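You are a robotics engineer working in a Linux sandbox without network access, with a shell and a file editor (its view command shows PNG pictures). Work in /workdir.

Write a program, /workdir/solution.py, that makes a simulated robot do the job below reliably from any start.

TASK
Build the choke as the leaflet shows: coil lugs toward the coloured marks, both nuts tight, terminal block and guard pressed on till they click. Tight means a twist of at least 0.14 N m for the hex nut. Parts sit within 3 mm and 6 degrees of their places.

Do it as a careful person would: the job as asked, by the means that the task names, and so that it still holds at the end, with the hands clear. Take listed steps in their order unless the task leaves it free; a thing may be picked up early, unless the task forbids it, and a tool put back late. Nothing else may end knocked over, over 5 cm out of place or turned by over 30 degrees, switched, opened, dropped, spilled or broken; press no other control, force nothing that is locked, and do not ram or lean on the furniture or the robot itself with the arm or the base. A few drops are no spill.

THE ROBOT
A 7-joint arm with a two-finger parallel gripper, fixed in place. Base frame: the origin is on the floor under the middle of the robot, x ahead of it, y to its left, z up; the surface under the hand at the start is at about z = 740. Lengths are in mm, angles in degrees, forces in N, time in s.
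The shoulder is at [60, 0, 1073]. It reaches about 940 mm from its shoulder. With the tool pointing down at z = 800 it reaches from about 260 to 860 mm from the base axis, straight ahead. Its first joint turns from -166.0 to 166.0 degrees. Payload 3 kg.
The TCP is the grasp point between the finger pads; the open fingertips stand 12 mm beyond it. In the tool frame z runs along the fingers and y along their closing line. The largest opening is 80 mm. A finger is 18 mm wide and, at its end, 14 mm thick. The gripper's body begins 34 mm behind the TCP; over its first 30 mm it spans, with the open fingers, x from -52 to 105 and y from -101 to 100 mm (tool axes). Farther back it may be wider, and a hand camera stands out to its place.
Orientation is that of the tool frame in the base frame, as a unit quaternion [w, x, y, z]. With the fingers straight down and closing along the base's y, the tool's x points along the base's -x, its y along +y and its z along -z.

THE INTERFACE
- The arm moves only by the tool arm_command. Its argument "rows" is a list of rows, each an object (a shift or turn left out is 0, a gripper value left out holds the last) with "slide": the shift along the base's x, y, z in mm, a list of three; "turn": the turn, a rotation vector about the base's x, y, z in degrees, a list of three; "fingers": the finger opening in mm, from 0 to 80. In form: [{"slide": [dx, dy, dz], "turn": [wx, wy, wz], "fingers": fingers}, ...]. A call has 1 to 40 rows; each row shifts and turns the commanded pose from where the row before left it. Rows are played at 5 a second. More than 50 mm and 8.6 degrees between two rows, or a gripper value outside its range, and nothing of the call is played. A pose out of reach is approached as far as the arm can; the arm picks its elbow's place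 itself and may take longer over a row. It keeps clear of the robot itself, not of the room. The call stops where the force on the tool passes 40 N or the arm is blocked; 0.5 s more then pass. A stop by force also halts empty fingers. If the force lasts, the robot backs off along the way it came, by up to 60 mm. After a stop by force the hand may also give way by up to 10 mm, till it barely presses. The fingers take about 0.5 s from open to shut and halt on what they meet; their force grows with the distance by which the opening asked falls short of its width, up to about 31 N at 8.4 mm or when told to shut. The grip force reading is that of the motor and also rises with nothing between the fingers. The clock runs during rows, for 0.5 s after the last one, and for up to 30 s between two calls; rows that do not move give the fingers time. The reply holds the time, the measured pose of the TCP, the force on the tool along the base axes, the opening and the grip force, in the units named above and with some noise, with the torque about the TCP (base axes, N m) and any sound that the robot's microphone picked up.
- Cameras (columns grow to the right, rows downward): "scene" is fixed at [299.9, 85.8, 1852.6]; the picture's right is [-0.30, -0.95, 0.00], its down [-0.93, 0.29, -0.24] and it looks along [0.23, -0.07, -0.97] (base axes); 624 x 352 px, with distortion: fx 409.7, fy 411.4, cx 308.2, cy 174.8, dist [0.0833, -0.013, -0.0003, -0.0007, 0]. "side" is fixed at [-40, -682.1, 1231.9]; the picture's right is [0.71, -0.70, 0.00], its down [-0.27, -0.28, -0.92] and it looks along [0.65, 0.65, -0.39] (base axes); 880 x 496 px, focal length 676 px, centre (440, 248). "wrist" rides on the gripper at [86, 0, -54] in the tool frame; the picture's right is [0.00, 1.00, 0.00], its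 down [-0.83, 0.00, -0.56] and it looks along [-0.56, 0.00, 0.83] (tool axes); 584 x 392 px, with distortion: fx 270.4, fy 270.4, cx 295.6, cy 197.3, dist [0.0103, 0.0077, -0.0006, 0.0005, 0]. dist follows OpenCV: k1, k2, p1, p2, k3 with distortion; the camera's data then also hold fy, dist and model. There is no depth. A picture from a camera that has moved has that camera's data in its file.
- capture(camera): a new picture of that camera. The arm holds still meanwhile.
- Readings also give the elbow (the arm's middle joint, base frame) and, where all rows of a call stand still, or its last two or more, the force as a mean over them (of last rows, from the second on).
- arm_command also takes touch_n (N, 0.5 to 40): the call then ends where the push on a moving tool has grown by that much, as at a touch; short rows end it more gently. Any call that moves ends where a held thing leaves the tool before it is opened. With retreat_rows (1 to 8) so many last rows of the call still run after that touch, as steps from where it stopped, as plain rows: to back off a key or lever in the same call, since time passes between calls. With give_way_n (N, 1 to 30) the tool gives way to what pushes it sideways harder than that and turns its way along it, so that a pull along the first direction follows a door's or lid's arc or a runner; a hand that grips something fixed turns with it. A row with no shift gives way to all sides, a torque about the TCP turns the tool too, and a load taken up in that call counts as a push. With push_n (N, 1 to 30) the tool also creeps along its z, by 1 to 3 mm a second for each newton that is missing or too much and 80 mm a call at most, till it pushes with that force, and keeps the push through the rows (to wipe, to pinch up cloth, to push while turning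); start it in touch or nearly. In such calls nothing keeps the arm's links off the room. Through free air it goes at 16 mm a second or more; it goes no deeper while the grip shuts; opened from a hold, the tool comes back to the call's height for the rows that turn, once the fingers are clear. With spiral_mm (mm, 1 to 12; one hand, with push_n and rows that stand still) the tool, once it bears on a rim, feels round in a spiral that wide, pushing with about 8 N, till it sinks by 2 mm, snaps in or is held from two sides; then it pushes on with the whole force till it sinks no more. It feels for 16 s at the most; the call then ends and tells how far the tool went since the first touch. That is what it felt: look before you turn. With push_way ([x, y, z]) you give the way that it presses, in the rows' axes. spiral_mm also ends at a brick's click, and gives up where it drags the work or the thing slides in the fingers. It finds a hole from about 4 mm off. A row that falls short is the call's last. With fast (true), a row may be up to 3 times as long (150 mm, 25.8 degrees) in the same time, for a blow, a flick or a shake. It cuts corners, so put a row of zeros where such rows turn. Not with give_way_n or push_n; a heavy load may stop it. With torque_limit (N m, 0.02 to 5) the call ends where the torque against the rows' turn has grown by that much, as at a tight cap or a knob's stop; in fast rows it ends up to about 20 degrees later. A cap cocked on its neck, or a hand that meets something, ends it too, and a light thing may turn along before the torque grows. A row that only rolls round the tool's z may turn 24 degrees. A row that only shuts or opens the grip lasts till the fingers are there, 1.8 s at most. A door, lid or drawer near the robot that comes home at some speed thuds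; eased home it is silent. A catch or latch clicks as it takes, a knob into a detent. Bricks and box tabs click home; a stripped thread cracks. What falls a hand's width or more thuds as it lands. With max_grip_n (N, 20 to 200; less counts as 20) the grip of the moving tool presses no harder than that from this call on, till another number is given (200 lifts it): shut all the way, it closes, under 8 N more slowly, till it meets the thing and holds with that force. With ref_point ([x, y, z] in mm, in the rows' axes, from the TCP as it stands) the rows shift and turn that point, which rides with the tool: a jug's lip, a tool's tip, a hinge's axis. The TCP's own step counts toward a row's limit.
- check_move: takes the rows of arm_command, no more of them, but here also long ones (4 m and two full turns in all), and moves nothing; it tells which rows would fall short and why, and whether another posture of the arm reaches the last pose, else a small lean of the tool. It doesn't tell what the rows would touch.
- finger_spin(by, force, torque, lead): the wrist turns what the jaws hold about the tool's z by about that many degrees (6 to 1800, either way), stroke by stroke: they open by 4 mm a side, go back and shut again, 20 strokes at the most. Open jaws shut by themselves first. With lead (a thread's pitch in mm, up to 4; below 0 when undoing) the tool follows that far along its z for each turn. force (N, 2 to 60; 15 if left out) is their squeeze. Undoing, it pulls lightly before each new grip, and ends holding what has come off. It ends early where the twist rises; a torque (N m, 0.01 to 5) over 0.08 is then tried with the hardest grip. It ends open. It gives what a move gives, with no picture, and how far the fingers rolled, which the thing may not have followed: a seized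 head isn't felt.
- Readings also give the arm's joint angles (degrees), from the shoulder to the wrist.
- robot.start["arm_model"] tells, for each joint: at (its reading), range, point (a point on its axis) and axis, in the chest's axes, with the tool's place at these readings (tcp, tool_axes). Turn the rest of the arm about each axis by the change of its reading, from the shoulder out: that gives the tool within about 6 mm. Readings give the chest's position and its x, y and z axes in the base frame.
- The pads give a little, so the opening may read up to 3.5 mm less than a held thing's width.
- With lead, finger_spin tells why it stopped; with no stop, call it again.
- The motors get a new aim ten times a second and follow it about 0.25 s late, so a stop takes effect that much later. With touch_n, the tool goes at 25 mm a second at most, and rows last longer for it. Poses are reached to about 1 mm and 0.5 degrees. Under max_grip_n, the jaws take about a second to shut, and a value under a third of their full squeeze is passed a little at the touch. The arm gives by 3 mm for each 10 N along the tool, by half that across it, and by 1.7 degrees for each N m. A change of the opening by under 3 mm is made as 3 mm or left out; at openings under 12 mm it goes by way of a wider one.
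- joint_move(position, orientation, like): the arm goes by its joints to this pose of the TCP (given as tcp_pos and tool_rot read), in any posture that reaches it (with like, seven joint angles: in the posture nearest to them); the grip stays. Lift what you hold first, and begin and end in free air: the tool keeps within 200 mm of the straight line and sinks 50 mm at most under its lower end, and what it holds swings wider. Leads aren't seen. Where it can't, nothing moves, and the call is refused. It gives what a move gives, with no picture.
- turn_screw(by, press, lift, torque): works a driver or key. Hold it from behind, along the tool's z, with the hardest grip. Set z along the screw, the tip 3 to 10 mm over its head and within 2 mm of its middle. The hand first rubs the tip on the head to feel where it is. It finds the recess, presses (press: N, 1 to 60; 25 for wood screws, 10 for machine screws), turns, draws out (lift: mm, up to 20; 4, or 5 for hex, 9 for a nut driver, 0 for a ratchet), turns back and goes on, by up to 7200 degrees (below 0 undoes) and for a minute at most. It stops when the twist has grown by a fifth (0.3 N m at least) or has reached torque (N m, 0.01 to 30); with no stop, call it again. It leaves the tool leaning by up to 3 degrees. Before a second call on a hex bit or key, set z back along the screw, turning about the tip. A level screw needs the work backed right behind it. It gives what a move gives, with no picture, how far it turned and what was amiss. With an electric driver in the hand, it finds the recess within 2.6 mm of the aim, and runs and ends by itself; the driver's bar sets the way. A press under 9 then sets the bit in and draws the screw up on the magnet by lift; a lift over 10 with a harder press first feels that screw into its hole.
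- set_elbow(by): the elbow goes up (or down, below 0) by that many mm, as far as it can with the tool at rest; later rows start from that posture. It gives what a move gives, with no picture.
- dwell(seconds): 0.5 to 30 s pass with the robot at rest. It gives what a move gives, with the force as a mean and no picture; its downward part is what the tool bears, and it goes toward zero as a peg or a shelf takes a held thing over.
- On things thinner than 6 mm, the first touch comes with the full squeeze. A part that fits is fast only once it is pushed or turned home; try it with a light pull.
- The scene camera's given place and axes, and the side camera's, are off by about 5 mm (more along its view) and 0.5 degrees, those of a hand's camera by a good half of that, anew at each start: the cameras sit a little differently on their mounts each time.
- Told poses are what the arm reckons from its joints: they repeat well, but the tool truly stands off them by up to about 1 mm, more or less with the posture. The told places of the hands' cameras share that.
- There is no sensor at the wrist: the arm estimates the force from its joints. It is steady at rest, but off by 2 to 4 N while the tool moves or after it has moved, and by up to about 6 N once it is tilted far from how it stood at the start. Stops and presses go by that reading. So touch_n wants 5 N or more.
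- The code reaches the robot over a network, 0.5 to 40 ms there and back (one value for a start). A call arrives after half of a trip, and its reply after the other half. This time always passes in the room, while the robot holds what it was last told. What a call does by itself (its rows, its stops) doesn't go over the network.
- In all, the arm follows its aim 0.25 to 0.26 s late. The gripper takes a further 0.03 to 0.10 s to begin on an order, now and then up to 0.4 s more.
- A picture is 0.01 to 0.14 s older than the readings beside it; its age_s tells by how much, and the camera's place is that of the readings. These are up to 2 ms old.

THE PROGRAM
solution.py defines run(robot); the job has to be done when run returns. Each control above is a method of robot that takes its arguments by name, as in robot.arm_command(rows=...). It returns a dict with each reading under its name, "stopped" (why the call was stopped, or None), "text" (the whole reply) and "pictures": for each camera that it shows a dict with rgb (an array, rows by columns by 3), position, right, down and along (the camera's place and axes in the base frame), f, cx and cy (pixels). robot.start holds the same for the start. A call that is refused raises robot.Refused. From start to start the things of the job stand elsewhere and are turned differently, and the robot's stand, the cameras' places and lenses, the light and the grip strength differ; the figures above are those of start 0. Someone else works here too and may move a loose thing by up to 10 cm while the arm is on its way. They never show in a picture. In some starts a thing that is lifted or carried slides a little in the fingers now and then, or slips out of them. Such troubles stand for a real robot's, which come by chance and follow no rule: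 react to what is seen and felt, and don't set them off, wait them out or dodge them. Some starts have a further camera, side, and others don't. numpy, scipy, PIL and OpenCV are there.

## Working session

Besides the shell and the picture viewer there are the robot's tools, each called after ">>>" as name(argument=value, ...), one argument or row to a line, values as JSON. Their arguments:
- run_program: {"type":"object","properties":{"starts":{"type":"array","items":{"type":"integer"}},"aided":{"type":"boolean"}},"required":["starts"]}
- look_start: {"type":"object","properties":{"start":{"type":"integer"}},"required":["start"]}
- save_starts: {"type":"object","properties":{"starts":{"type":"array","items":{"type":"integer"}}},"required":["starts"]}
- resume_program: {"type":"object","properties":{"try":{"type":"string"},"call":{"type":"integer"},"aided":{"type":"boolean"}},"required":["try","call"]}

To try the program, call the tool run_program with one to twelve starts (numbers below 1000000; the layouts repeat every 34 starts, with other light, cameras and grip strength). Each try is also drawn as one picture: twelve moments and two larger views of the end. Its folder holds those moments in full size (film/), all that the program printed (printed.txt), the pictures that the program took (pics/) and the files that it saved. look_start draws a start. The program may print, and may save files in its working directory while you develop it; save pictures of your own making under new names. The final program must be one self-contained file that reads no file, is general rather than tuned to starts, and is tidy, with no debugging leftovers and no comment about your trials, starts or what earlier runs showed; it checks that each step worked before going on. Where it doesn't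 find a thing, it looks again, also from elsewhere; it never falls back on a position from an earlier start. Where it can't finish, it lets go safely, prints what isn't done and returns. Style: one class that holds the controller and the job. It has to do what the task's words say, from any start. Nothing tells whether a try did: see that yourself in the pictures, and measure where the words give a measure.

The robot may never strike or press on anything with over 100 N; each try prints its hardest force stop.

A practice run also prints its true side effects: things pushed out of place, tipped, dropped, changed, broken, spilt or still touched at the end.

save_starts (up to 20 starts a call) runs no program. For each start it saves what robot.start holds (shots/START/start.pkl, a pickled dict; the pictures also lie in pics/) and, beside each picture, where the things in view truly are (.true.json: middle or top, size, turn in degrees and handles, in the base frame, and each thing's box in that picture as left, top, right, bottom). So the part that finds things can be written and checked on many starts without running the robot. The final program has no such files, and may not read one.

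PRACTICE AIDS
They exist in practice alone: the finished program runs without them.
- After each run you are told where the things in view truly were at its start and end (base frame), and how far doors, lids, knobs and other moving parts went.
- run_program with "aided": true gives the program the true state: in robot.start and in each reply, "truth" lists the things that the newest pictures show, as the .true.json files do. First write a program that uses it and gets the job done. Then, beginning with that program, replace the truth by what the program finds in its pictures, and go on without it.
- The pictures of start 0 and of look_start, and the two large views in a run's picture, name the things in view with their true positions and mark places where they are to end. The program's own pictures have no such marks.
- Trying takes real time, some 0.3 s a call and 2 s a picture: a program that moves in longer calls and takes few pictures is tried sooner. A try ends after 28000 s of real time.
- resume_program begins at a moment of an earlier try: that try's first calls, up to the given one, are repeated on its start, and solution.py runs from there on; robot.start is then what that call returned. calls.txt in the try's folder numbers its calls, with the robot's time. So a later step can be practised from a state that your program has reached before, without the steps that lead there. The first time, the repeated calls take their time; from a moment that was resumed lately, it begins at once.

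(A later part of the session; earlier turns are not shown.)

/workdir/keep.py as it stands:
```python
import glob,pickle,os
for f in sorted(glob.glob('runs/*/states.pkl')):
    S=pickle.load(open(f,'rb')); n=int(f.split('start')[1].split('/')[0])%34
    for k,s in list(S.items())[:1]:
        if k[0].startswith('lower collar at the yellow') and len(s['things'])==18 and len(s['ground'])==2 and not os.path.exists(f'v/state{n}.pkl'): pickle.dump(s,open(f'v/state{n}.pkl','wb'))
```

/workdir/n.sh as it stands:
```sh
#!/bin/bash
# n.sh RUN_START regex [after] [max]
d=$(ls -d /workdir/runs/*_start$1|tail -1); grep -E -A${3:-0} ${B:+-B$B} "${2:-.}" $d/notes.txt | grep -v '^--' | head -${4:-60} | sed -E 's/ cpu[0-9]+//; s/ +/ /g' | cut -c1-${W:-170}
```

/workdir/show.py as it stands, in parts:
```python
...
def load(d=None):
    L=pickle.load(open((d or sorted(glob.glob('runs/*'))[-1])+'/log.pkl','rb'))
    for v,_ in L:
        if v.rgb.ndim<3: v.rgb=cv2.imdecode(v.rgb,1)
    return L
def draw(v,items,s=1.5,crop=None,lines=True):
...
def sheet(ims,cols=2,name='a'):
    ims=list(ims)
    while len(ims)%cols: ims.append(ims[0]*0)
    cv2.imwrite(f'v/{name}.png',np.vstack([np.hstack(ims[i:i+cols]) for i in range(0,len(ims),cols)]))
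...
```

>>> run_program(
  starts=[2,3,4,7,9,10,11,12,15,16,17,18],
)

```text
start 2: the program ran to its end; ended at 854 s after 590 calls; force stops 0; side effects: none; picture: runs/021_start2/film.png
truly, at the start (base frame, mm): choke core middle [472.0, 408.0, 808.0], turned 128.0 degrees; insulating collar middle [-77.0, 584.0, 744.0], turned 160.0 degrees; insulating collar middle [372.0, 557.0, 750.0], turned 56.0 degrees; choke coil middle [107.0, 434.0, 771.0], turned -177.0 degrees; insulating collar middle [304.0, 371.0, 744.0], turned -118.0 degrees; insulating collar middle [86.0, 576.0, 752.0], turned 19.0 degrees; choke coil middle [147.0, 734.0, 769.0], turned 107.0 degrees; insulating collar middle [245.0, 294.0, 744.0], turned -107.0 degrees; insulating collar middle [257.0, 566.0, 752.0], turned 104.0 degrees; choke coil middle [44.0, 681.0, 763.0], turned -169.0 degrees; iron yoke middle [721.0, 28.0, 757.0], turned 149.0 degrees; clamp bar middle [682.0, 229.0, 755.0], turned -63.0 degrees; hex nut middle [596.0, -103.0, 746.0], turned 64.0 degrees; hex nut middle [355.0, 221.0, 746.0], turned -62.0 degrees; terminal block middle [466.0, 178.0, 760.0], turned -73.0 degrees; terminal guard middle [626.0, 118.0, 755.0], turned -90.0 degrees
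truly, at the end (base frame, mm): choke core middle [472.0, 408.0, 808.0], turned 128.0 degrees; insulating collar middle [434.0, 457.0, 826.0], turned -52.0 degrees; insulating collar middle [472.0, 409.0, 772.0], turned 128.0 degrees; choke coil middle [514.0, 362.0, 799.0], turned 128.0 degrees; insulating collar middle [510.0, 360.0, 772.0], turned -52.0 degrees; insulating collar middle [472.0, 408.0, 826.0], turned 128.0 degrees; choke coil middle [475.0, 412.0, 799.0], turned 128.0 degrees; insulating collar middle [434.0, 456.0, 772.0], turned 128.0 degrees; insulating collar middle [511.0, 359.0, 826.0], turned 128.0 degrees; choke coil middle [437.0, 459.0, 799.0], turned 128.0 degrees; iron yoke middle [472.0, 408.0, 842.0], turned 128.0 degrees; clamp bar middle [472.0, 409.0, 860.0], turned -52.0 degrees; hex nut middle [537.0, 326.0, 867.0], turned 79.0 degrees; hex nut middle [407.0, 491.0, 867.0], turned -119.0 degrees; terminal block middle [472.0, 409.0, 873.0], turned -52.0 degrees; terminal guard middle [472.0, 409.0, 882.0], turned -52.0 degrees
The choke is built.

start 3: the program ran to its end; ended at 1120 s after 728 calls; force stops 0; side effects: none; picture: runs/021_start3/film.png
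truly, at the start (base frame, mm): choke core middle [485.0, 365.0, 808.0], turned -43.0 degrees; insulating collar middle [299.0, 370.0, 744.0], turned 102.0 degrees; insulating collar middle [134.0, 544.0, 752.0], turned -130.0 degrees; choke coil middle [317.0, 688.0, 771.0], turned 137.0 degrees; insulating collar middle [88.0, 618.0, 752.0], turned 162.0 degrees; insulating collar middle [566.0, 546.0, 744.0], turned 17.0 degrees; choke coil middle [260.0, 577.0, 771.0], turned -95.0 degrees; insulating collar middle [412.0, 277.0, 744.0], turned -85.0 degrees; insulating collar middle [596.0, 437.0, 744.0], turned -147.0 degrees; choke coil middle [442.0, 758.0, 763.0], turned 141.0 degrees; iron yoke middle [824.0, -33.0, 756.0], turned 170.0 degrees; clamp bar middle [749.0, 355.0, 747.0], turned 151.0 degrees; hex nut middle [639.0, 222.0, 754.0], turned 62.0 degrees; hex nut middle [817.0, 139.0, 754.0], turned 94.0 degrees; terminal block middle [735.0, 125.0, 760.0], turned -47.0 degrees; terminal guard middle [865.0, 72.0, 753.0], turned -175.0 degrees
truly, at the end (base frame, mm): choke core middle [485.0, 365.0, 808.0], turned -43.0 degrees; insulating collar middle [530.0, 324.0, 772.0], turned 137.0 degrees; insulating collar middle [485.0, 365.0, 826.0], turned 137.0 degrees; choke coil middle [436.0, 404.0, 799.0], turned -43.0 degrees; insulating collar middle [530.0, 323.0, 826.0], turned 137.0 degrees; insulating collar middle [440.0, 407.0, 826.0], turned -43.0 degrees; choke coil middle [481.0, 362.0, 799.0], turned -43.0 degrees; insulating collar middle [440.0, 407.0, 772.0], turned 137.0 degrees; insulating collar middle [485.0, 365.0, 772.0], turned 136.0 degrees; choke coil middle [527.0, 320.0, 799.0], turned -43.0 degrees; iron yoke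 middle [485.0, 366.0, 842.0], turned -43.0 degrees; clamp bar middle [486.0, 365.0, 860.0], turned -43.0 degrees; hex nut middle [408.0, 437.0, 867.0], turned -13.0 degrees; hex nut middle [562.0, 294.0, 866.0], turned 157.0 degrees; terminal block middle [486.0, 365.0, 873.0], turned 137.0 degrees; terminal guard middle [486.0, 365.0, 882.0], turned 137.0 degrees
red coil: the coil slipped out of the fingers
upper collar at the yellow mark: the collar slipped out of the fingers
iron yoke: the yoke slipped out of the fingers
terminal guard: the guard slipped out of the fingers
The choke is built.

start 4: the program ran to its end; ended at 932 s after 611 calls; force stops 0; side effects: none; picture: runs/021_start4/film.png
truly, at the start (base frame, mm): choke core middle [551.0, 380.0, 808.0], turned -54.0 degrees; insulating collar middle [420.0, 553.0, 752.0], turned 81.0 degrees; insulating collar middle [234.0, 727.0, 744.0], turned -45.0 degrees; choke coil middle [524.0, 604.0, 763.0], turned -152.0 degrees; insulating collar middle [116.0, 550.0, 751.0], turned 42.0 degrees; insulating collar middle [601.0, 538.0, 744.0], turned 72.0 degrees; choke coil middle [255.0, 438.0, 771.0], turned 111.0 degrees; insulating collar middle [389.0, 267.0, 744.0], turned -48.0 degrees; insulating collar middle [163.0, 617.0, 749.0], turned 39.0 degrees; choke coil middle [352.0, 807.0, 763.0], turned -27.0 degrees; iron yoke middle [766.0, 187.0, 759.0], turned 141.0 degrees; clamp bar middle [803.0, 213.0, 755.0], turned -43.0 degrees; hex nut middle [557.0, 230.0, 746.0], turned 121.0 degrees; hex nut middle [835.0, 306.0, 746.0], turned 33.0 degrees; terminal block middle [754.0, -61.0, 758.0], turned 142.0 degrees; terminal guard middle [520.0, 133.0, 753.0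], turned 134.0 degrees
truly, at the end (base frame, mm): choke core middle [551.0, 380.0, 808.0], turned -54.0 degrees; insulating collar middle [588.0, 331.0, 772.0], turned 126.0 degrees; insulating collar middle [588.0, 331.0, 826.0], turned -54.0 degrees; choke coil middle [511.0, 428.0, 799.0], turned -54.0 degrees; insulating collar middle [551.0, 380.0, 826.0], turned -54.0 degrees; insulating collar middle [515.0, 430.0, 772.0], turned -54.0 degrees; choke coil middle [547.0, 378.0, 799.0], turned -54.0 degrees; insulating collar middle [551.0, 380.0, 772.0], turned 126.0 degrees; insulating collar middle [515.0, 430.0, 826.0], turned -54.0 degrees; choke coil middle [584.0, 327.0, 799.0], turned -54.0 degrees; iron yoke middle [552.0, 380.0, 842.0], turned -54.0 degrees; clamp bar middle [551.0, 380.0, 860.0], turned 125.0 degrees; hex nut middle [490.0, 465.0, 867.0], turned 145.0 degrees; hex nut middle [612.0, 295.0, 867.0], turned -10.0 degrees; terminal block middle [551.0, 380.0, 873.0], turned -55.0 degrees; terminal guard middle [551.0, 380.0, 882.0], turned -55.0 degrees
The choke is built.

start 7: the program ran to its end; ended at 1011 s after 659 calls; force stops 2, the hardest at 40 N; side effects: none; picture: runs/021_start7/film.png
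truly, at the start (base frame, mm): choke core middle [618.0, 66.0, 808.0], turned -90.0 degrees; insulating collar middle [528.0, 448.0, 752.0], turned -20.0 degrees; insulating collar middle [386.0, 180.0, 744.0], turned -121.0 degrees; choke coil middle [673.0, 328.0, 771.0], turned 23.0 degrees; insulating collar middle [389.0, 381.0, 749.0], turned -23.0 degrees; insulating collar middle [728.0, 193.0, 744.0], turned 135.0 degrees; choke coil middle [600.0, 568.0, 763.0], turned -59.0 degrees; insulating collar middle [617.0, 235.0, 752.0], turned -106.0 degrees; insulating collar middle [726.0, 45.0, 744.0], turned -137.0 degrees; choke coil middle [559.0, 362.0, 771.0], turned 52.0 degrees; iron yoke middle [490.0, 86.0, 751.0], turned -127.0 degrees; clamp bar middle [492.0, -441.0, 747.0], turned -164.0 degrees; hex nut middle [615.0, -203.0, 754.0], turned 36.0 degrees; hex nut middle [840.0, -209.0, 746.0], turned 120.0 degrees; terminal block middle [408.0, -44.0, 752.0], turned -7.0 degrees; terminal guard middle [681.0, -237.0, 755.0], turned 103.0 degrees
truly, at the end (base frame, mm): choke core middle [618.0, 66.0, 808.0], turned -90.0 degrees; insulating collar middle [618.0, 4.0, 826.0], turned -90.0 degrees; insulating collar middle [618.0, 128.0, 826.0], turned 90.0 degrees; choke coil middle [614.0, 128.0, 799.0], turned -90.0 degrees; insulating collar middle [618.0, 65.0, 826.0], turned 90.0 degrees; insulating collar middle [618.0, 66.0, 772.0], turned -90.0 degrees; choke coil middle [613.0, 66.0, 799.0], turned -90.0 degrees; insulating collar middle [618.0, 4.0, 772.0], turned -90.0 degrees; insulating collar middle [618.0, 128.0, 772.0], turned 90.0 degrees; choke coil middle [613.0, 4.0, 799.0], turned -90.0 degrees; iron yoke middle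 [618.0, 65.0, 842.0], turned 90.0 degrees; clamp bar middle [618.0, 65.0, 860.0], turned 90.0 degrees; hex nut middle [618.0, 171.0, 867.0], turned 171.0 degrees; hex nut middle [618.0, -39.0, 867.0], turned -171.0 degrees; terminal block middle [618.0, 65.0, 873.0], turned 90.0 degrees; terminal guard middle [618.0, 65.0, 882.0], turned -90.0 degrees
lower collar at the green mark: the fingers missed the collar
green coil: the coil caught on its way down
The choke is built.

start 9: the program ran to its end; ended at 874 s after 607 calls; force stops 0; side effects: none; picture: runs/021_start9/film.png
truly, at the start (base frame, mm): choke core middle [416.0, 356.0, 808.0], turned -43.0 degrees; insulating collar middle [96.0, 535.0, 752.0], turned 32.0 degrees; insulating collar middle [250.0, 532.0, 752.0], turned 0.0 degrees; choke coil middle [68.0, 679.0, 771.0], turned 117.0 degrees; insulating collar middle [377.0, 230.0, 744.0], turned -26.0 degrees; insulating collar middle [105.0, 741.0, 751.0], turned -137.0 degrees; choke coil middle [344.0, 751.0, 763.0], turned 159.0 degrees; insulating collar middle [539.0, 485.0, 744.0], turned 70.0 degrees; insulating collar middle [293.0, 287.0, 744.0], turned -171.0 degrees; choke coil middle [143.0, 639.0, 771.0], turned -49.0 degrees; iron yoke middle [672.0, 320.0, 759.0], turned 48.0 degrees; clamp bar middle [624.0, 65.0, 755.0], turned -43.0 degrees; hex nut middle [737.0, 115.0, 754.0], turned -4.0 degrees; hex nut middle [717.0, 168.0, 754.0], turned 96.0 degrees; terminal block middle [820.0, 322.0, 752.0], turned 143.0 degrees; terminal guard middle [434.0, 169.0, 755.0], turned 19.0 degrees
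truly, at the end (base frame, mm): choke core middle [416.0, 356.0, 808.0], turned -43.0 degrees; insulating collar middle [416.0, 355.0, 826.0], turned -43.0 degrees; insulating collar middle [371.0, 398.0, 826.0], turned -43.0 degrees; choke coil middle [367.0, 395.0, 799.0], turned -43.0 degrees; insulating collar middle [371.0, 398.0, 772.0], turned 137.0 degrees; insulating collar middle [461.0, 313.0, 826.0], turned 137.0 degrees; choke coil middle [413.0, 353.0, 799.0], turned -43.0 degrees; insulating collar middle [462.0, 314.0, 772.0], turned 137.0 degrees; insulating collar middle [416.0, 355.0, 772.0], turned 137.0 degrees; choke coil middle [458.0, 310.0, 799.0], turned -43.0 degrees; iron yoke middle [416.0, 356.0, 842.0], turned -42.0 degrees; clamp bar middle [416.0, 356.0, 860.0], turned 137.0 degrees; hex nut middle [493.0, 284.0, 867.0], turned 26.0 degrees; hex nut middle [339.0, 427.0, 867.0], turned 152.0 degrees; terminal block middle [416.0, 356.0, 873.0], turned -43.0 degrees; terminal guard middle [416.0, 356.0, 882.0], turned -43.0 degrees
The choke is built.

start 10: the program ran to its end; ended at 1099 s after 719 calls; force stops 0; side effects: none; picture: runs/021_start10/film.png
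truly, at the start (base frame, mm): choke core middle [481.0, 379.0, 808.0], turned 130.0 degrees; insulating collar middle [404.0, 688.0, 744.0], turned -166.0 degrees; insulating collar middle [32.0, 583.0, 744.0], turned 52.0 degrees; choke coil middle [205.0, 648.0, 771.0], turned 73.0 degrees; insulating collar middle [164.0, 478.0, 752.0], turned -45.0 degrees; insulating collar middle [356.0, 312.0, 744.0], turned -145.0 degrees; choke coil middle [235.0, 774.0, 768.0], turned 53.0 degrees; insulating collar middle [253.0, 440.0, 752.0], turned 90.0 degrees; insulating collar middle [603.0, 434.0, 744.0], turned 46.0 degrees; choke coil middle [452.0, 567.0, 768.0], turned 28.0 degrees; iron yoke middle [678.0, 186.0, 759.0], turned -45.0 degrees; clamp bar middle [834.0, 232.0, 753.0], turned 83.0 degrees; hex nut middle [675.0, 236.0, 754.0], turned -122.0 degrees; hex nut middle [645.0, 395.0, 746.0], turned -132.0 degrees; terminal block middle [644.0, 62.0, 760.0], turned -17.0 degrees; terminal guard middle [719.0, -64.0, 753.0], turned -175.0 degrees
truly, at the end (base frame, mm): choke core middle [481.0, 378.0, 808.0], turned 130.0 degrees; insulating collar middle [521.0, 331.0, 826.0], turned -50.0 degrees; insulating collar middle [442.0, 425.0, 826.0], turned -50.0 degrees; choke coil middle [525.0, 334.0, 799.0], turned 130.0 degrees; insulating collar middle [481.0, 379.0, 826.0], turned -50.0 degrees; insulating collar middle [481.0, 378.0, 772.0], turned -49.0 degrees; choke coil middle [484.0, 382.0, 799.0], turned 130.0 degrees; insulating collar middle [442.0, 426.0, 772.0], turned -50.0 degrees; insulating collar middle [521.0, 331.0, 772.0], turned 130.0 degrees; choke coil middle [445.0, 429.0, 799.0], turned 130.0 degrees; iron yoke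 middle [481.0, 378.0, 842.0], turned -50.0 degrees; clamp bar middle [481.0, 377.0, 860.0], turned -50.0 degrees; hex nut middle [413.0, 458.0, 867.0], turned -70.0 degrees; hex nut middle [549.0, 298.0, 867.0], turned 90.0 degrees; terminal block middle [481.0, 377.0, 873.0], turned -50.0 degrees; terminal guard middle [481.0, 377.0, 882.0], turned -50.0 degrees
survey: the core is not to be seen
The choke is built.

start 11: the program ran to its end; ended at 589 s after 287 calls; force stops 0; side effects: choke coil1 is still touched; picture: runs/021_start11/film.png
truly, at the start (base frame, mm): choke core middle [513.0, -332.0, 808.0], turned -138.0 degrees; insulating collar middle [694.0, 114.0, 749.0], turned 115.0 degrees; insulating collar middle [883.0, 1.0, 744.0], turned 174.0 degrees; choke coil middle [666.0, 5.0, 771.0], turned 130.0 degrees; insulating collar middle [658.0, -106.0, 752.0], turned -103.0 degrees; insulating collar middle [783.0, -217.0, 752.0], turned -17.0 degrees; choke coil middle [651.0, -354.0, 763.0], turned 144.0 degrees; insulating collar middle [358.0, -221.0, 744.0], turned 131.0 degrees; insulating collar middle [482.0, -126.0, 744.0], turned 47.0 degrees; choke coil middle [469.0, -231.0, 763.0], turned 7.0 degrees; iron yoke middle [352.0, -499.0, 759.0], turned -170.0 degrees; clamp bar middle [509.0, -552.0, 747.0], turned -140.0 degrees; hex nut middle [266.0, -345.0, 754.0], turned 146.0 degrees; hex nut middle [493.0, -668.0, 746.0], turned -154.0 degrees; terminal block middle [69.0, -531.0, 758.0], turned 159.0 degrees; terminal guard middle [312.0, -384.0, 755.0], turned -156.0 degrees
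truly, at the end (base frame, mm): choke core middle [513.0, -332.0, 808.0], turned -138.0 degrees; insulating collar middle [694.0, 114.0, 749.0], turned 115.0 degrees; insulating collar middle [883.0, 1.0, 744.0], turned 174.0 degrees; choke coil middle [555.0, -287.0, 799.0], turned -138.0 degrees; insulating collar middle [466.0, -373.0, 771.0], turned -138.0 degrees; insulating collar middle [783.0, -217.0, 752.0], turned -17.0 degrees; choke coil middle [790.0, 331.0, 974.0], turned -25.0 degrees; insulating collar middle [559.0, -291.0, 772.0], turned 42.0 degrees; insulating collar middle [513.0, -331.0, 772.0], turned -138.0 degrees; choke coil middle [469.0, -231.0, 763.0], turned 7.0 degrees; iron yoke middle [352.0, -499.0, 759.0], turned -170.0 degrees; clamp bar middle [509.0, -552.0, 747.0], turned -140.0 degrees; hex nut middle [266.0, -345.0, 754.0], turned 146.0 degrees; hex nut middle [493.0, -668.0, 746.0], turned -154.0 degrees; terminal block middle [69.0, -531.0, 758.0], turned 159.0 degrees; terminal guard middle [312.0, -384.0, 755.0], turned -156.0 degrees
green coil: the green coil is not on its seat
green coil: there is no place to look from
green coil: there is no place to look from
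green coil: there is no place to look from
green coil: there is no place to look from
green coil: there is no place to look from
green coil: there is no place to look from
green coil: there is no place to look from
Not done: green coil, red coil, upper collar at the yellow mark, upper collar at the green mark, upper collar at the red mark, iron yoke, clamp bar, nut at the yellow end, nut at the red end, terminal block, terminal guard

start 12: the program ran to its end; ended at 1157 s after 733 calls; force stops 0; side effects: none; picture: runs/021_start12/film.png
truly, at the start (base frame, mm): choke core middle [474.0, 290.0, 808.0], turned -45.0 degrees; insulating collar middle [47.0, 480.0, 752.0], turned -145.0 degrees; insulating collar middle [100.0, 391.0, 750.0], turned -148.0 degrees; choke coil middle [242.0, 639.0, 771.0], turned -31.0 degrees; insulating collar middle [304.0, 259.0, 744.0], turned -118.0 degrees; insulating collar middle [224.0, 478.0, 752.0], turned -48.0 degrees; choke coil middle [314.0, 438.0, 771.0], turned 164.0 degrees; insulating collar middle [503.0, 415.0, 744.0], turned -82.0 degrees; insulating collar middle [375.0, 572.0, 749.0], turned -157.0 degrees; choke coil middle [416.0, 498.0, 771.0], turned 2.0 degrees; iron yoke middle [715.0, 138.0, 759.0], turned -53.0 degrees; clamp bar middle [835.0, 83.0, 755.0], turned 35.0 degrees; hex nut middle [456.0, 184.0, 746.0], turned -137.0 degrees; hex nut middle [785.0, -11.0, 754.0], turned 126.0 degrees; terminal block middle [852.0, 184.0, 757.0], turned -165.0 degrees; terminal guard middle [610.0, 328.0, 747.0], turned 138.0 degrees
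truly, at the end (base frame, mm): choke core middle [473.0, 290.0, 808.0], turned -45.0 degrees; insulating collar middle [518.0, 247.0, 826.0], turned -45.0 degrees; insulating collar middle [474.0, 290.0, 826.0], turned 135.0 degrees; choke coil middle [426.0, 330.0, 799.0], turned -45.0 degrees; insulating collar middle [474.0, 290.0, 772.0], turned 135.0 degrees; insulating collar middle [517.0, 246.0, 772.0], turned -45.0 degrees; choke coil middle [470.0, 287.0, 799.0], turned -44.0 degrees; insulating collar middle [430.0, 334.0, 772.0], turned 135.0 degrees; insulating collar middle [430.0, 334.0, 826.0], turned 135.0 degrees; choke coil middle [514.0, 243.0, 799.0], turned -45.0 degrees; iron yoke middle [474.0, 290.0, 842.0], turned 135.0 degrees; clamp bar middle [474.0, 291.0, 860.0], turned -45.0 degrees; hex nut middle [399.0, 364.0, 867.0], turned 165.0 degrees; hex nut middle [548.0, 216.0, 866.0], turned -14.0 degrees; terminal block middle [307.0, 512.0, 760.0], turned -60.0 degrees; terminal guard middle [610.0, 328.0, 747.0], turned 138.0 degrees
terminal block: the bar was not where it had been
terminal block: the bar was not where it had been
terminal block: the bar was not where it had been
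terminal block: the bar was not where it had been
terminal block: the bar was not where it had been
terminal block: the bar was not where it had been
terminal block: the bar was not where it had been
terminal block: the bar was not where it had been
Not done: terminal block, terminal guard

start 15: the program ran to its end; ended at 972 s after 632 calls; force stops 0; side effects: none; picture: runs/021_start15/film.png
truly, at the start (base frame, mm): choke core middle [374.0, 388.0, 808.0], turned -48.0 degrees; insulating collar middle [246.0, 319.0, 744.0], turned -91.0 degrees; insulating collar middle [43.0, 671.0, 752.0], turned 121.0 degrees; choke coil middle [125.0, 841.0, 763.0], turned 44.0 degrees; insulating collar middle [280.0, 763.0, 744.0], turned 98.0 degrees; insulating collar middle [59.0, 479.0, 752.0], turned -47.0 degrees; choke coil middle [275.0, 642.0, 771.0], turned 81.0 degrees; insulating collar middle [121.0, 405.0, 752.0], turned 109.0 degrees; insulating collar middle [224.0, 531.0, 752.0], turned -168.0 degrees; choke coil middle [-5.0, 611.0, 771.0], turned -44.0 degrees; iron yoke middle [657.0, 221.0, 759.0], turned -65.0 degrees; clamp bar middle [409.0, 212.0, 754.0], turned 137.0 degrees; hex nut middle [730.0, 124.0, 754.0], turned 156.0 degrees; hex nut middle [553.0, 471.0, 746.0], turned 170.0 degrees; terminal block middle [410.0, 505.0, 752.0], turned -55.0 degrees; terminal guard middle [497.0, 436.0, 747.0], turned -28.0 degrees
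truly, at the end (base frame, mm): choke core middle [374.0, 388.0, 808.0], turned -48.0 degrees; insulating collar middle [332.0, 434.0, 772.0], turned 132.0 degrees; insulating collar middle [374.0, 388.0, 826.0], turned -47.0 degrees; choke coil middle [329.0, 431.0, 799.0], turned -48.0 degrees; insulating collar middle [416.0, 343.0, 826.0], turned 132.0 degrees; insulating collar middle [332.0, 434.0, 826.0], turned 132.0 degrees; choke coil middle [371.0, 385.0, 799.0], turned -48.0 degrees; insulating collar middle [416.0, 343.0, 772.0], turned 132.0 degrees; insulating collar middle [374.0, 389.0, 772.0], turned 133.0 degrees; choke coil middle [413.0, 340.0, 799.0], turned -48.0 degrees; iron yoke middle [374.0, 389.0, 842.0], turned 133.0 degrees; clamp bar middle [375.0, 388.0, 860.0], turned -47.0 degrees; hex nut middle [445.0, 311.0, 867.0], turned -43.0 degrees; hex nut middle [303.0, 466.0, 867.0], turned -157.0 degrees; terminal block middle [375.0, 388.0, 873.0], turned 133.0 degrees; terminal guard middle [375.0, 388.0, 882.0], turned 133.0 degrees
The choke is built.

start 16: the program ran to its end; ended at 954 s after 622 calls; force stops 0; side effects: none; picture: runs/021_start16/film.png
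truly, at the start (base frame, mm): choke core middle [426.0, 503.0, 808.0], turned -43.0 degrees; insulating collar middle [15.0, 804.0, 744.0], turned -64.0 degrees; insulating collar middle [279.0, 792.0, 750.0], turned -67.0 degrees; choke coil middle [131.0, 839.0, 770.0], turned 112.0 degrees; insulating collar middle [73.0, 625.0, 752.0], turned -163.0 degrees; insulating collar middle [-35.0, 675.0, 750.0], turned -169.0 degrees; choke coil middle [454.0, 645.0, 763.0], turned 114.0 degrees; insulating collar middle [280.0, 477.0, 744.0], turned 35.0 degrees; insulating collar middle [96.0, 721.0, 752.0], turned -146.0 degrees; choke coil middle [341.0, 735.0, 768.0], turned 27.0 degrees; iron yoke middle [680.0, 454.0, 751.0], turned -55.0 degrees; clamp bar middle [660.0, 85.0, 754.0], turned -38.0 degrees; hex nut middle [709.0, 211.0, 754.0], turned -171.0 degrees; hex nut middle [536.0, 538.0, 746.0], turned -64.0 degrees; terminal block middle [663.0, 280.0, 760.0], turned -37.0 degrees; terminal guard middle [366.0, 375.0, 747.0], turned 145.0 degrees
truly, at the end (base frame, mm): choke core middle [426.0, 503.0, 808.0], turned -43.0 degrees; insulating collar middle [472.0, 461.0, 826.0], turned 137.0 degrees; insulating collar middle [426.0, 503.0, 826.0], turned -43.0 degrees; choke coil middle [377.0, 541.0, 799.0], turned -43.0 degrees; insulating collar middle [426.0, 503.0, 772.0], turned 137.0 degrees; insulating collar middle [380.0, 544.0, 826.0], turned 137.0 degrees; choke coil middle [423.0, 500.0, 799.0], turned -43.0 degrees; insulating collar middle [381.0, 545.0, 772.0], turned -42.0 degrees; insulating collar middle [472.0, 461.0, 772.0], turned -42.0 degrees; choke coil middle [468.0, 457.0, 799.0], turned -43.0 degrees; iron yoke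 middle [427.0, 503.0, 842.0], turned 137.0 degrees; clamp bar middle [427.0, 503.0, 860.0], turned 137.0 degrees; hex nut middle [503.0, 432.0, 867.0], turned 173.0 degrees; hex nut middle [349.0, 574.0, 867.0], turned 152.0 degrees; terminal block middle [427.0, 503.0, 873.0], turned 137.0 degrees; terminal guard middle [427.0, 503.0, 882.0], turned -43.0 degrees
upper collar at the green mark: the collar slipped out of the fingers
The choke is built.

start 17: the program ran to its end; ended at 1052 s after 670 calls; force stops 0; side effects: none; picture: runs/021_start17/film.png
truly, at the start (base frame, mm): choke core middle [334.0, 434.0, 808.0], turned -46.0 degrees; insulating collar middle [-83.0, 702.0, 744.0], turned 118.0 degrees; insulating collar middle [206.0, 623.0, 752.0], turned -43.0 degrees; choke coil middle [311.0, 590.0, 766.0], turned 39.0 degrees; insulating collar middle [-16.0, 581.0, 752.0], turned -96.0 degrees; insulating collar middle [254.0, 751.0, 744.0], turned 59.0 degrees; choke coil middle [63.0, 641.0, 771.0], turned -138.0 degrees; insulating collar middle [174.0, 428.0, 744.0], turned 56.0 degrees; insulating collar middle [165.0, 801.0, 749.0], turned 89.0 degrees; choke coil middle [303.0, 344.0, 763.0], turned -137.0 degrees; iron yoke middle [571.0, 414.0, 751.0], turned 134.0 degrees; clamp bar middle [633.0, 47.0, 753.0], turned 19.0 degrees; hex nut middle [591.0, 149.0, 754.0], turned 56.0 degrees; hex nut middle [307.0, 239.0, 746.0], turned 81.0 degrees; terminal block middle [531.0, 304.0, 760.0], turned -41.0 degrees; terminal guard middle [233.0, 288.0, 747.0], turned -42.0 degrees
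truly, at the end (base frame, mm): choke core middle [334.0, 434.0, 808.0], turned -45.0 degrees; insulating collar middle [378.0, 390.0, 826.0], turned 134.0 degrees; insulating collar middle [334.0, 434.0, 772.0], turned 134.0 degrees; choke coil middle [288.0, 476.0, 799.0], turned -45.0 degrees; insulating collar middle [290.0, 479.0, 826.0], turned -45.0 degrees; insulating collar middle [378.0, 391.0, 772.0], turned 135.0 degrees; choke coil middle [331.0, 431.0, 799.0], turned -46.0 degrees; insulating collar middle [291.0, 478.0, 772.0], turned -45.0 degrees; insulating collar middle [335.0, 435.0, 826.0], turned -44.0 degrees; choke coil middle [375.0, 387.0, 799.0], turned -45.0 degrees; iron yoke middle [334.0, 434.0, 842.0], turned -45.0 degrees; clamp bar middle [335.0, 434.0, 860.0], turned -45.0 degrees; hex nut middle [260.0, 509.0, 867.0], turned -88.0 degrees; hex nut middle [408.0, 360.0, 867.0], turned -56.0 degrees; terminal block middle [335.0, 434.0, 873.0], turned 135.0 degrees; terminal guard middle [335.0, 434.0, 882.0], turned 134.0 degrees
green coil: the coil slipped out of the fingers
upper collar at the green mark: the collar, or something near it, has been moved
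The choke is built.

start 18: the program ran to its end; ended at 890 s after 617 calls; force stops 0; side effects: none; picture: runs/021_start18/film.png
truly, at the start (base frame, mm): choke core middle [494.0, 441.0, 808.0], turned -89.0 degrees; insulating collar middle [245.0, 619.0, 752.0], turned -176.0 degrees; insulating collar middle [64.0, 667.0, 749.0], turned 130.0 degrees; choke coil middle [203.0, 697.0, 771.0], turned -52.0 degrees; insulating collar middle [340.0, 647.0, 749.0], turned 128.0 degrees; insulating collar middle [-30.0, 606.0, 749.0], turned -83.0 degrees; choke coil middle [140.0, 762.0, 763.0], turned 35.0 degrees; insulating collar middle [225.0, 454.0, 752.0], turned 97.0 degrees; insulating collar middle [339.0, 518.0, 751.0], turned 44.0 degrees; choke coil middle [329.0, 792.0, 763.0], turned 138.0 degrees; iron yoke middle [724.0, 159.0, 759.0], turned -42.0 degrees; clamp bar middle [601.0, 139.0, 755.0], turned 135.0 degrees; hex nut middle [414.0, 304.0, 746.0], turned 36.0 degrees; hex nut middle [471.0, 168.0, 754.0], turned 115.0 degrees; terminal block middle [342.0, 279.0, 752.0], turned 179.0 degrees; terminal guard middle [682.0, -25.0, 752.0], turned -114.0 degrees
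truly, at the end (base frame, mm): choke core middle [493.0, 441.0, 808.0], turned -89.0 degrees; insulating collar middle [495.0, 380.0, 772.0], turned -89.0 degrees; insulating collar middle [494.0, 441.0, 826.0], turned 91.0 degrees; choke coil middle [488.0, 503.0, 799.0], turned -89.0 degrees; insulating collar middle [493.0, 503.0, 772.0], turned 90.0 degrees; insulating collar middle [495.0, 379.0, 826.0], turned -89.0 degrees; choke coil middle [489.0, 441.0, 799.0], turned -90.0 degrees; insulating collar middle [494.0, 441.0, 772.0], turned 90.0 degrees; insulating collar middle [493.0, 503.0, 826.0], turned 90.0 degrees; choke coil middle [490.0, 379.0, 799.0], turned -89.0 degrees; iron yoke middle [494.0, 442.0, 842.0], turned -89.0 degrees; clamp bar middle [494.0, 442.0, 860.0], turned 91.0 degrees; hex nut middle [492.0, 546.0, 867.0], turned 48.0 degrees; hex nut middle [495.0, 336.0, 867.0], turned 156.0 degrees; terminal block middle [494.0, 442.0, 873.0], turned -89.0 degrees; terminal guard middle [494.0, 442.0, 882.0], turned -89.0 degrees
lower collar at the yellow mark: the collar was not held so that it could go on
The choke is built.
```

```bash
cd /workdir; python keep.py; W=190 ./n.sh 11 "STEP green coil" 45 46; echo; W=190 ./n.sh 12 "STEP terminal block" 22 23
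```

```text
221 c134 v43 STEP green coil
224 c135 v43 posture [ 23. 28. -56. 120. 33. 48. 86.] [-30. 16. -0. 122. 2. 42. 106.] [-0.1 -0.4 0.3 0.21 0.08 0.15] None
228 c137 v44 inspect coil green [-0.01 -0.24 0.56 -0.01 -0.58 -0.29] 0.91 ((1.00 0.48) (1.00 0.46) (-1.00 0.20))
228 c137 v44 direct (59 0 73 0.59)
236 c139 v45 before grasp [ 0.2 0.17 0.3 0.08 0.09 -0.04] 0.86
246 c143 v45 grip 58.10 39.50
248 c145 v46 in hand [-0.88 0.26 0.32 0.49 -2.05 0.2 ] 0.63
250 c146 v46 posture [ -65. 51. 42. 91. -40. 54. -153.] [ -31. 41. 0. 94. -0. 46. -175.] [ 0.56 0.27 -0.73 -0.16 -0.19 0.18] None
261 c149 v47 in hand [ 2.17 -0.34 -0.94 -0.26 1.71 -0.24] 0.77
263 c151 v48 in hand [ 0.02 -0.02 -0.02 -0.01 0. 0.02] 0.78
263 c151 v48 guide [-0.05 -0.01 -0.09 0. -0. -0. ] 0.84
265 c154 v49 in hand [ 0.05 -0.05 -0.04 -0.02 -0.01 -0.02] 0.79
267 c155 v49 settle [ 0.28 -0.43 0.97 -0.03 0.01 0.06]
268 c156 v49 settle [ 0.28 0.17 0.07 -0.03 0.01 0.06]
272 c157 v49 insert green coil [-0.18 -0.27 9.23 0.03 -0.01 -0.06] lift 8.82 (0.10 0.00 -4.60)
276 c161 v50 seated [-0.03 -0.11 8.74 0.62 3.35 0.47] 0.37 0.33
280 c165 v51 posture [ 6. 10. -44. 122. 9. 51. 95.] [-35. 8. -1. 122. 1. 50. 101.] [-0.5 -0.5 -1.6 0.3 -0.13 0.15] None
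285 c167 v52 seated [ 0.09 0.72 23.4 -1.91 -0.93 -0.33] 0.26 0.20
289 c172 v54 seated [ 0.31 -0.05 8.38 0.8 -0.46 -0.08] 0.29 0.29
289 c172 v54 SETBACK the green coil is not on its seat
290 c173 v54 STEP green coil
302 c179 v57 fallen coil ()
302 c179 v57 fallen coil ()
302 c179 v57 fallen coil ()
342 c190 v62 posture [-10. -3. 34. 129. 1. 75. -1.] [ 23. -2. 1. 130. 0. 75. 0.] [-0.25 -0.31 -0.99 -0.07 -0.03 -0.22] None
357 c201 v67 posture [-55. 49. -25. 54. 18. 92. -7.] [-68. 47. -1. 55. 0. 90. -0.] [ 0.01 -0.18 -1.66 -0.04 0.01 0.03] None
359 c203 v68 found coil green [564.12 281.29 771.59 -63.36 47.82 88.9 ] 0.65 0.29
374 c206 v69 inspect coil green [ 9.27 -45.11 1.24 26.64 19.77 -3.58] 0.68 ((0.00 0.30) (0.00 0.30) (0.21 -0.08))
377 c207 v69 posture [ 2. 24. 28. 122. -19. 37. 84.] [ 30. 22. 0. 123. 0. 36. 71.] [-0.07 -0.35 -1.28 0.19 0.17 -0.02] None
380 c209 v70 inspect coil green [ -0.69 6.5 -29.08 121.05 121.03 -12.5 ] 0.50 ((-0.00 0.30) (0.00 0.26) (0.05 0.12))
388 c211 v71 inspect coil green [ 0.37 -0.26 -0. -0.02 0.03 0.06] 0.36 ((-0.00 0.21))
404 c217 v74 found coil green [633.36 314.04 764.1 -63.86 72.47 63.87] 0.44 0.29
407 c218 v74 posture [ -1. 18. 28. 114. -22. 55. -62.] [ 25. 16. 1. 115. -12. 52. -68.] [ 0.36 0.37 -1.13 -0.05 0.13 0.02] None
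413 c220 v75 inspect coil green [ -0. -21.24 22.37 -173.94 -0.04 -0.05] 0.55 ((-0.00 0.12) (0.00 0.03))
418 c222 v76 inspect coil green [ -0.42 -10.8 80.55 168.94 -0.16 0.2 ] 0.34 ((-0.00 0.13) (-0.00 0.02))
424 c224 v77 inspect coil green [ 0.29 -0.78 0.01 -0.01 -0.04 -179.91] 0.32 ((-0.00 0.14))
442 c230 v80 found coil green [659.07 308.09 764.09 -64.52 72.15 64.42] 0.45 0.33
450 c232 v81 inspect coil green [ 0.06 -15.94 23.95 0.2 -179.62 -11.6 ] 0.63 ((-0.00 0.14) (-0.00 0.01))
455 c234 v82 inspect coil green [ 0.05 9.87 31.59 11.7 -0.01 0.09] 0.50 ((-0.00 0.28) (0.00 0.04))
462 c236 v83 inspect coil green [ 0. -0.24 0.01 0.17 0. -0.04] 0.37 ((-0.00 0.22))
465 c237 v83 posture [ 2. 39. 27. 99. -23. 47. -58.] [ 25. 36. 0. 100. -0. 45. -71.] [ 0.52 0.56 -0.59 -0.09 0.08 -0.04] None
479 c243 v86 fallen coil ()
479 c243 v86 fallen coil (([-533. -281. 38. 89. 99. -47.] 0.51 0.32) ([-530. -281. 38. 89. 99. -47.] 0.52 0.32))
498 c245 v87 inspect coil green [ 0.19 -3.17 2.44 -5.45 -8.8 90.94] 0.71 ((-0.45 0.25))
503 c247 v88 inspect coil green [ 0.1 0.12 0.01 -0. -0.02 0.41] 0.51 ((-0.45 0.21) (0.00 0.11))
508 c249 v89 inspect coil green [ 0.08 0.41 -0. -0.02 -0.01 0.6 ] 0.40 ((-0.45 0.17))

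854 c570 v144 STEP terminal block
860 c572 v145 inspect block None [-1.23 0.38 -0.28 0.61 -0.08 0.08] 0.71 ((1.00 0.31) (1.00 0.31))
860 c572 v145 direct None
860 c572 v145 move block None
860 c572 v145 move block None
860 c572 v145 push block (False [ 4.82 -11.5 0.07 0.98 0.87 16. ] [ 15.18 783.46 761.93 -90.32 -0. 0. ])
880 c580 v147 inspect block None [14.28 6.95 0.47 -0.26 -0.34 11.87] 0.45 ((1.00 0.14) (0.99 -0.02))
884 c582 v148 inspect block None [-3.05 0.28 0.65 0.49 -0.34 0.15] 0.66 ((1.00 0.56) (1.00 0.56))
884 c582 v148 direct None
884 c582 v148 move block (32 -18 46 [0. 0. 1.] [ 10.13 661.64 762.92 69.87 16.9 -6.2 ])
888 c584 v149 before grasp [ 0.01 -0.06 -0.15 -0. -0.03 0.03] 0.62
893 c588 v149 grip 31.60 38.70
902 c592 v149 stop stopped in row 6: changed by as much as was asked [711.5 117.6 763.1] (0.40 2.10 0.50) [-15. 48. 24. 103. -1. 28. -78.]
908 c596 v150 inspect block None [ 0.06 0.1 0.17 -0.06 -0.09 -0.09] 0.82 ((1.00 0.44) (1.00 0.44) (1.00 0.22))
908 c596 v150 direct (32 0 46 0.00)
912 c598 v151 before grasp [-0.06 0.12 -0.01 0.1 -0.06 -0.01] 0.78
917 c602 v151 grip 31.60 39.40
918 c604 v152 in hand [-0.07 0.37 0.27 0.03 -0.2 -0.13] 0.56
924 c606 v153 in hand [-0.07 0.02 0.03 0.01 0.06 -0. ] 0.56
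926 c608 v154 in hand [ 0.02 0. -0.02 0.04 0.03 0.05] 0.59
926 c608 v154 guide [-0.1 -0.19 -0.42 0. 0.05 -0.08] 0.16
934 c612 v156 SETBACK the bar was not where it had been
935 c613 v156 STEP terminal block
```

```bash
cd /workdir && python - <<'E'
from show import *
L=load('runs/021_start11'); M=load('runs/021_start12')
sheet([draw(*L[49],s=1.2,lines=False),draw(*L[50],s=1.2,lines=False),draw(*L[51],s=1.2,lines=False),draw(*L[60],s=1.2,lines=False),draw(*M[153],s=1.2),draw(*M[154],s=1.2)],2)
E
```

```text
(no output)
```

View /workdir/v/a.png

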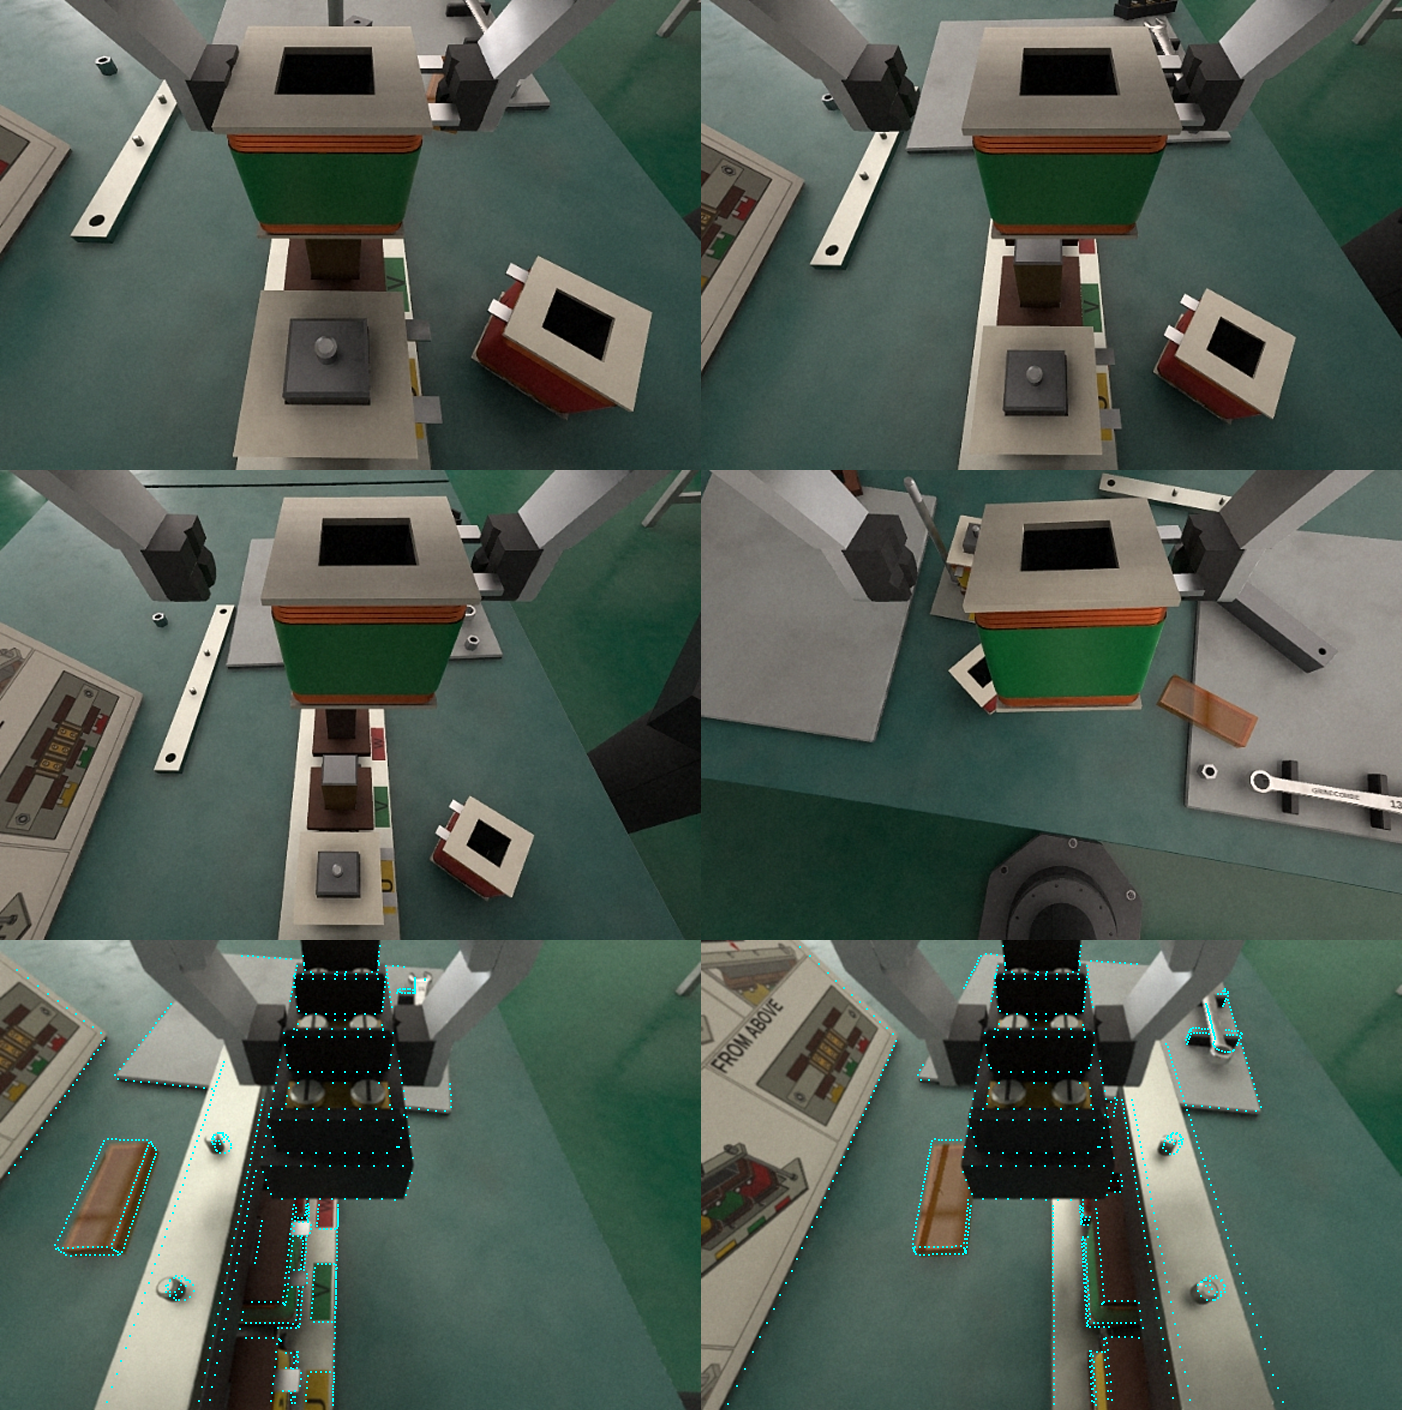

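```bash
cd /workdir && B=7 W=200 ./n.sh 7 "SETBACK" 8 40; echo; W=160 ./n.sh 10 "SETBACK|found core|calib" 0 10; echo;  B=9 W=160 ./n.sh 18 "SETBACK" 1 12
```

```text
88 c54 v21 insert lower collar at the yellow mark [-0.38 -0.24 27.32 -0.08 0.1 -0.07] lift 27.47 (-0.40 -0.60 -0.10)
92 c58 v22 seated [ 0.19 0.24 -2.47 -0.3 -2.68 -0.14] 0.85 0.85
92 c58 v22 STEP lower collar at the green mark
96 c60 v23 inspect collar None [0.19 0.11 0.58 0.19 0.1 0.07] 0.67 ((1.00 0.30) (1.00 0.30))
96 c60 v23 direct (52 10 66 2.89)
100 c62 v24 before grasp [-0.1 -0.12 -0.25 -0.07 0.11 0.02] 0.62
104 c66 v24 grip 0.00 24.60
104 c66 v24 SETBACK the fingers missed the collar
110 c69 v24 STEP lower collar at the green mark
113 c71 v25 inspect collar None [-50.99 40.94 0.05 0.02 -0.01 2.51] 0.78 ((1.00 0.38) (1.00 -0.14))
116 c73 v26 inspect collar None [ 0.09 0.18 -0.22 -0.14 -0.01 -0.12] 0.69 ((1.00 0.63) (1.00 0.63))
120 c75 v27 inspect collar None [-0.13 0.04 -0.18 -0.05 -0.11 0.03] 0.68 ((1.00 0.92) (1.00 0.92))
120 c75 v27 direct (52 0 66 3.05)
124 c77 v28 before grasp [ 0.2 0.06 0.1 -0.02 -0.02 -0.01] 0.64
128 c81 v28 grip 51.10 31.80
130 c83 v29 in hand [-0.5 0.21 0.39 0.15 0.08 -0.02] 0.46
254 c162 v51 in hand [ 0.26 0.06 0.11 -0.16 -0.08 0.24] 0.69
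255 c164 v52 in hand [-0.17 0.02 -0.09 0.05 0.07 -0.02] 0.69
255 c164 v52 guide [-0.12 0.15 -0.71 0. 0. -0. ] 0.60
258 c167 v53 in hand [ 1.79 0.02 0.79 -0.28 -0.86 0.24] 0.63
260 c168 v53 settle [-0.21 -0.03 -0.03 0.15 0.12 -0.04]
261 c169 v53 stop stopped in row 3: changed by as much as was asked [614.1 66.5 872.6] (-1.10 -1.80 -1.20) [ 16. 19. -9. 126. 5. 35. -87.]
261 c169 v53 insert green coil [ 0.21 -0.07 54.83 -0.15 -0.12 0.04] lift 11.76 (-1.10 -1.80 -1.20)
261 c169 v53 SETBACK the coil caught on its way down
262 c170 v53 STEP green coil
262 c171 v54 in hand [ 0.06 0.09 0.09 0.13 -0.04 -0.12] 0.70
265 c173 v55 in hand [-0.02 -0.01 -0.01 0.05 0.01 -0.07] 0.69
266 c175 v56 in hand [ 0.02 0.02 0.01 -0.04 -0.01 0.1 ] 0.68
266 c175 v56 guide [-0.13 0.11 -0.57 0. -0. -0. ] 0.63
269 c178 v57 in hand [ 0.01 -0.06 -0.03 -0.08 -0.06 0.04] 0.63
270 c179 v57 settle [ 0.05 -0.38 0.46 0. -0.06 0.01]
272 c180 v57 settle [-0.15 0.22 -0.24 0. -0.06 0.01]

67 c32 v13 SETBACK the core is not to be seen
144 c67 v27 found core None [481.34 378.01 740.03 -0. -0. 129.65] 0.47 0.71
168 c83 v34 calibrated [-0.53 0.86 -0.03 0.01 -0.05 -0.33] [481.3 378.21 741.23 0.04 0.03 130. ] 0.70 [130. 127. 121.]
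187 c93 v39 calibrated [-0.04 0.75 0.69 -0.1 -0.09 -0.13] [481.54 378.76 740.86 0.07 -0.05 129.86] 0.71 [157. 155. 148.]

49 c32 v15 found guard None [681.21 -24.96 751.71 7.4 1.34 66.58] 0.72 0.75
49 c32 v15 found nut None [413.41 302.97 746.36 -0.02 0.02 8.95] 0.60 0.73
49 c32 v15 found nut None [470.77 167.86 754.18 -0.07 0.02 23.9 ] 0.65 0.83
49 c32 v15 STEP lower collar at the yellow mark
61 c34 v16 inspect collar None [ 0.21 0.82 -0.22 0.02 0.1 -0.23] 0.72 ((0.97 0.32) (0.96 0.31))
61 c34 v16 direct (52 0 66 5.64)
64 c36 v17 before grasp [-0.11 0.22 0.15 0.41 0.3 0.12] 0.67
69 c40 v17 grip 50.80 31.00
70 c42 v18 in hand [ 0.36 0.24 -0.61 -0.57 -0.37 0.04] 0.70
80 c47 v18 SETBACK the collar was not held so that it could go on
85 c50 v18 STEP lower collar at the yellow mark
```

```bash
cd /workdir && B=3 W=200 ./n.sh 7 "stop .*(passed|40)" 2 16; python - <<'E'
from show import *
L=load('runs/021_start10')
sheet([draw(*L[i],s=.62,lines=False) for i in list(range(0,14))+[26,27]],4)
E
```

```text
485 c310 v96 in hand [-0.12 -0.16 0.72 0.08 -0.68 -0.15] 0.53
486 c311 v96 settle [ 0.66 0.32 0.29 -0.04 0.08 -0.29]
488 c312 v96 settle [-0.04 0.32 0.49 -0.04 0.08 0.2 ]
489 c313 v96 stop stopped in row 5: changed by as much as was asked [617.9 65.7 844.7] (0.30 -1.20 -4.40) [ 7. 23. -0. 125. 0. 32. 97.]
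489 c313 v96 insert iron yoke [ 0.34 -0.12 1.21 0.04 -0.08 -0.2 ] lift 0 (0.30 -1.20 -4.40)
493 c317 v97 seated [ 0.36 0.31 0.97 -0.67 0.27 -0.19] 0.73 0.73
565 c364 v110 settle [ 0.03 0.6 0.05 -0.25 -0.02 -0.35]
566 c365 v110 settle [ 0.03 -0.5 0.05 -0.25 -0.01 0.12]
567 c366 v110 settle [ 0.13 -0.1 0.55 0.25 -0.12 0.12]
568 c367 v110 stop stopped in row 4: changed by as much as was asked [618.6 171.8 889.5] (-2.00 -0.40 1.40) [-13. 24. 30. 119. -19. 42. -0.]
568 c367 v110 insert nut at the yellow end [-0.33 0.3 16.75 -0.25 0.12 -0.12] lift 8.30 (-2.00 -0.40 1.40)
571 c368 v110 stop stopped in row 3: it sank and bears again, or is held from two sides [618. 171.1 881.3] (-0.90 -0.20 1.10) [-12. 25. 30. 119. -19. 41. 0.]
647 c416 v119 move nut (13 -10 27 [0. 0. 1.] [ 36.28 564.83 762.16 123.72 8.32 5.55])
650 c418 v120 before grasp [-0.21 0.09 0.31 -0.09 -0.05 -0.7 ] 0.64
655 c422 v120 grip 12.50 32.30
670 c428 v120 stop stopped in row 1: passed its limit at 40 N (the readings are from after the stop) [515.6 334. 761.5] (-1.80 0.50 0.60) [ -9. 48. 42. 115. -38. 40. -103.]
```

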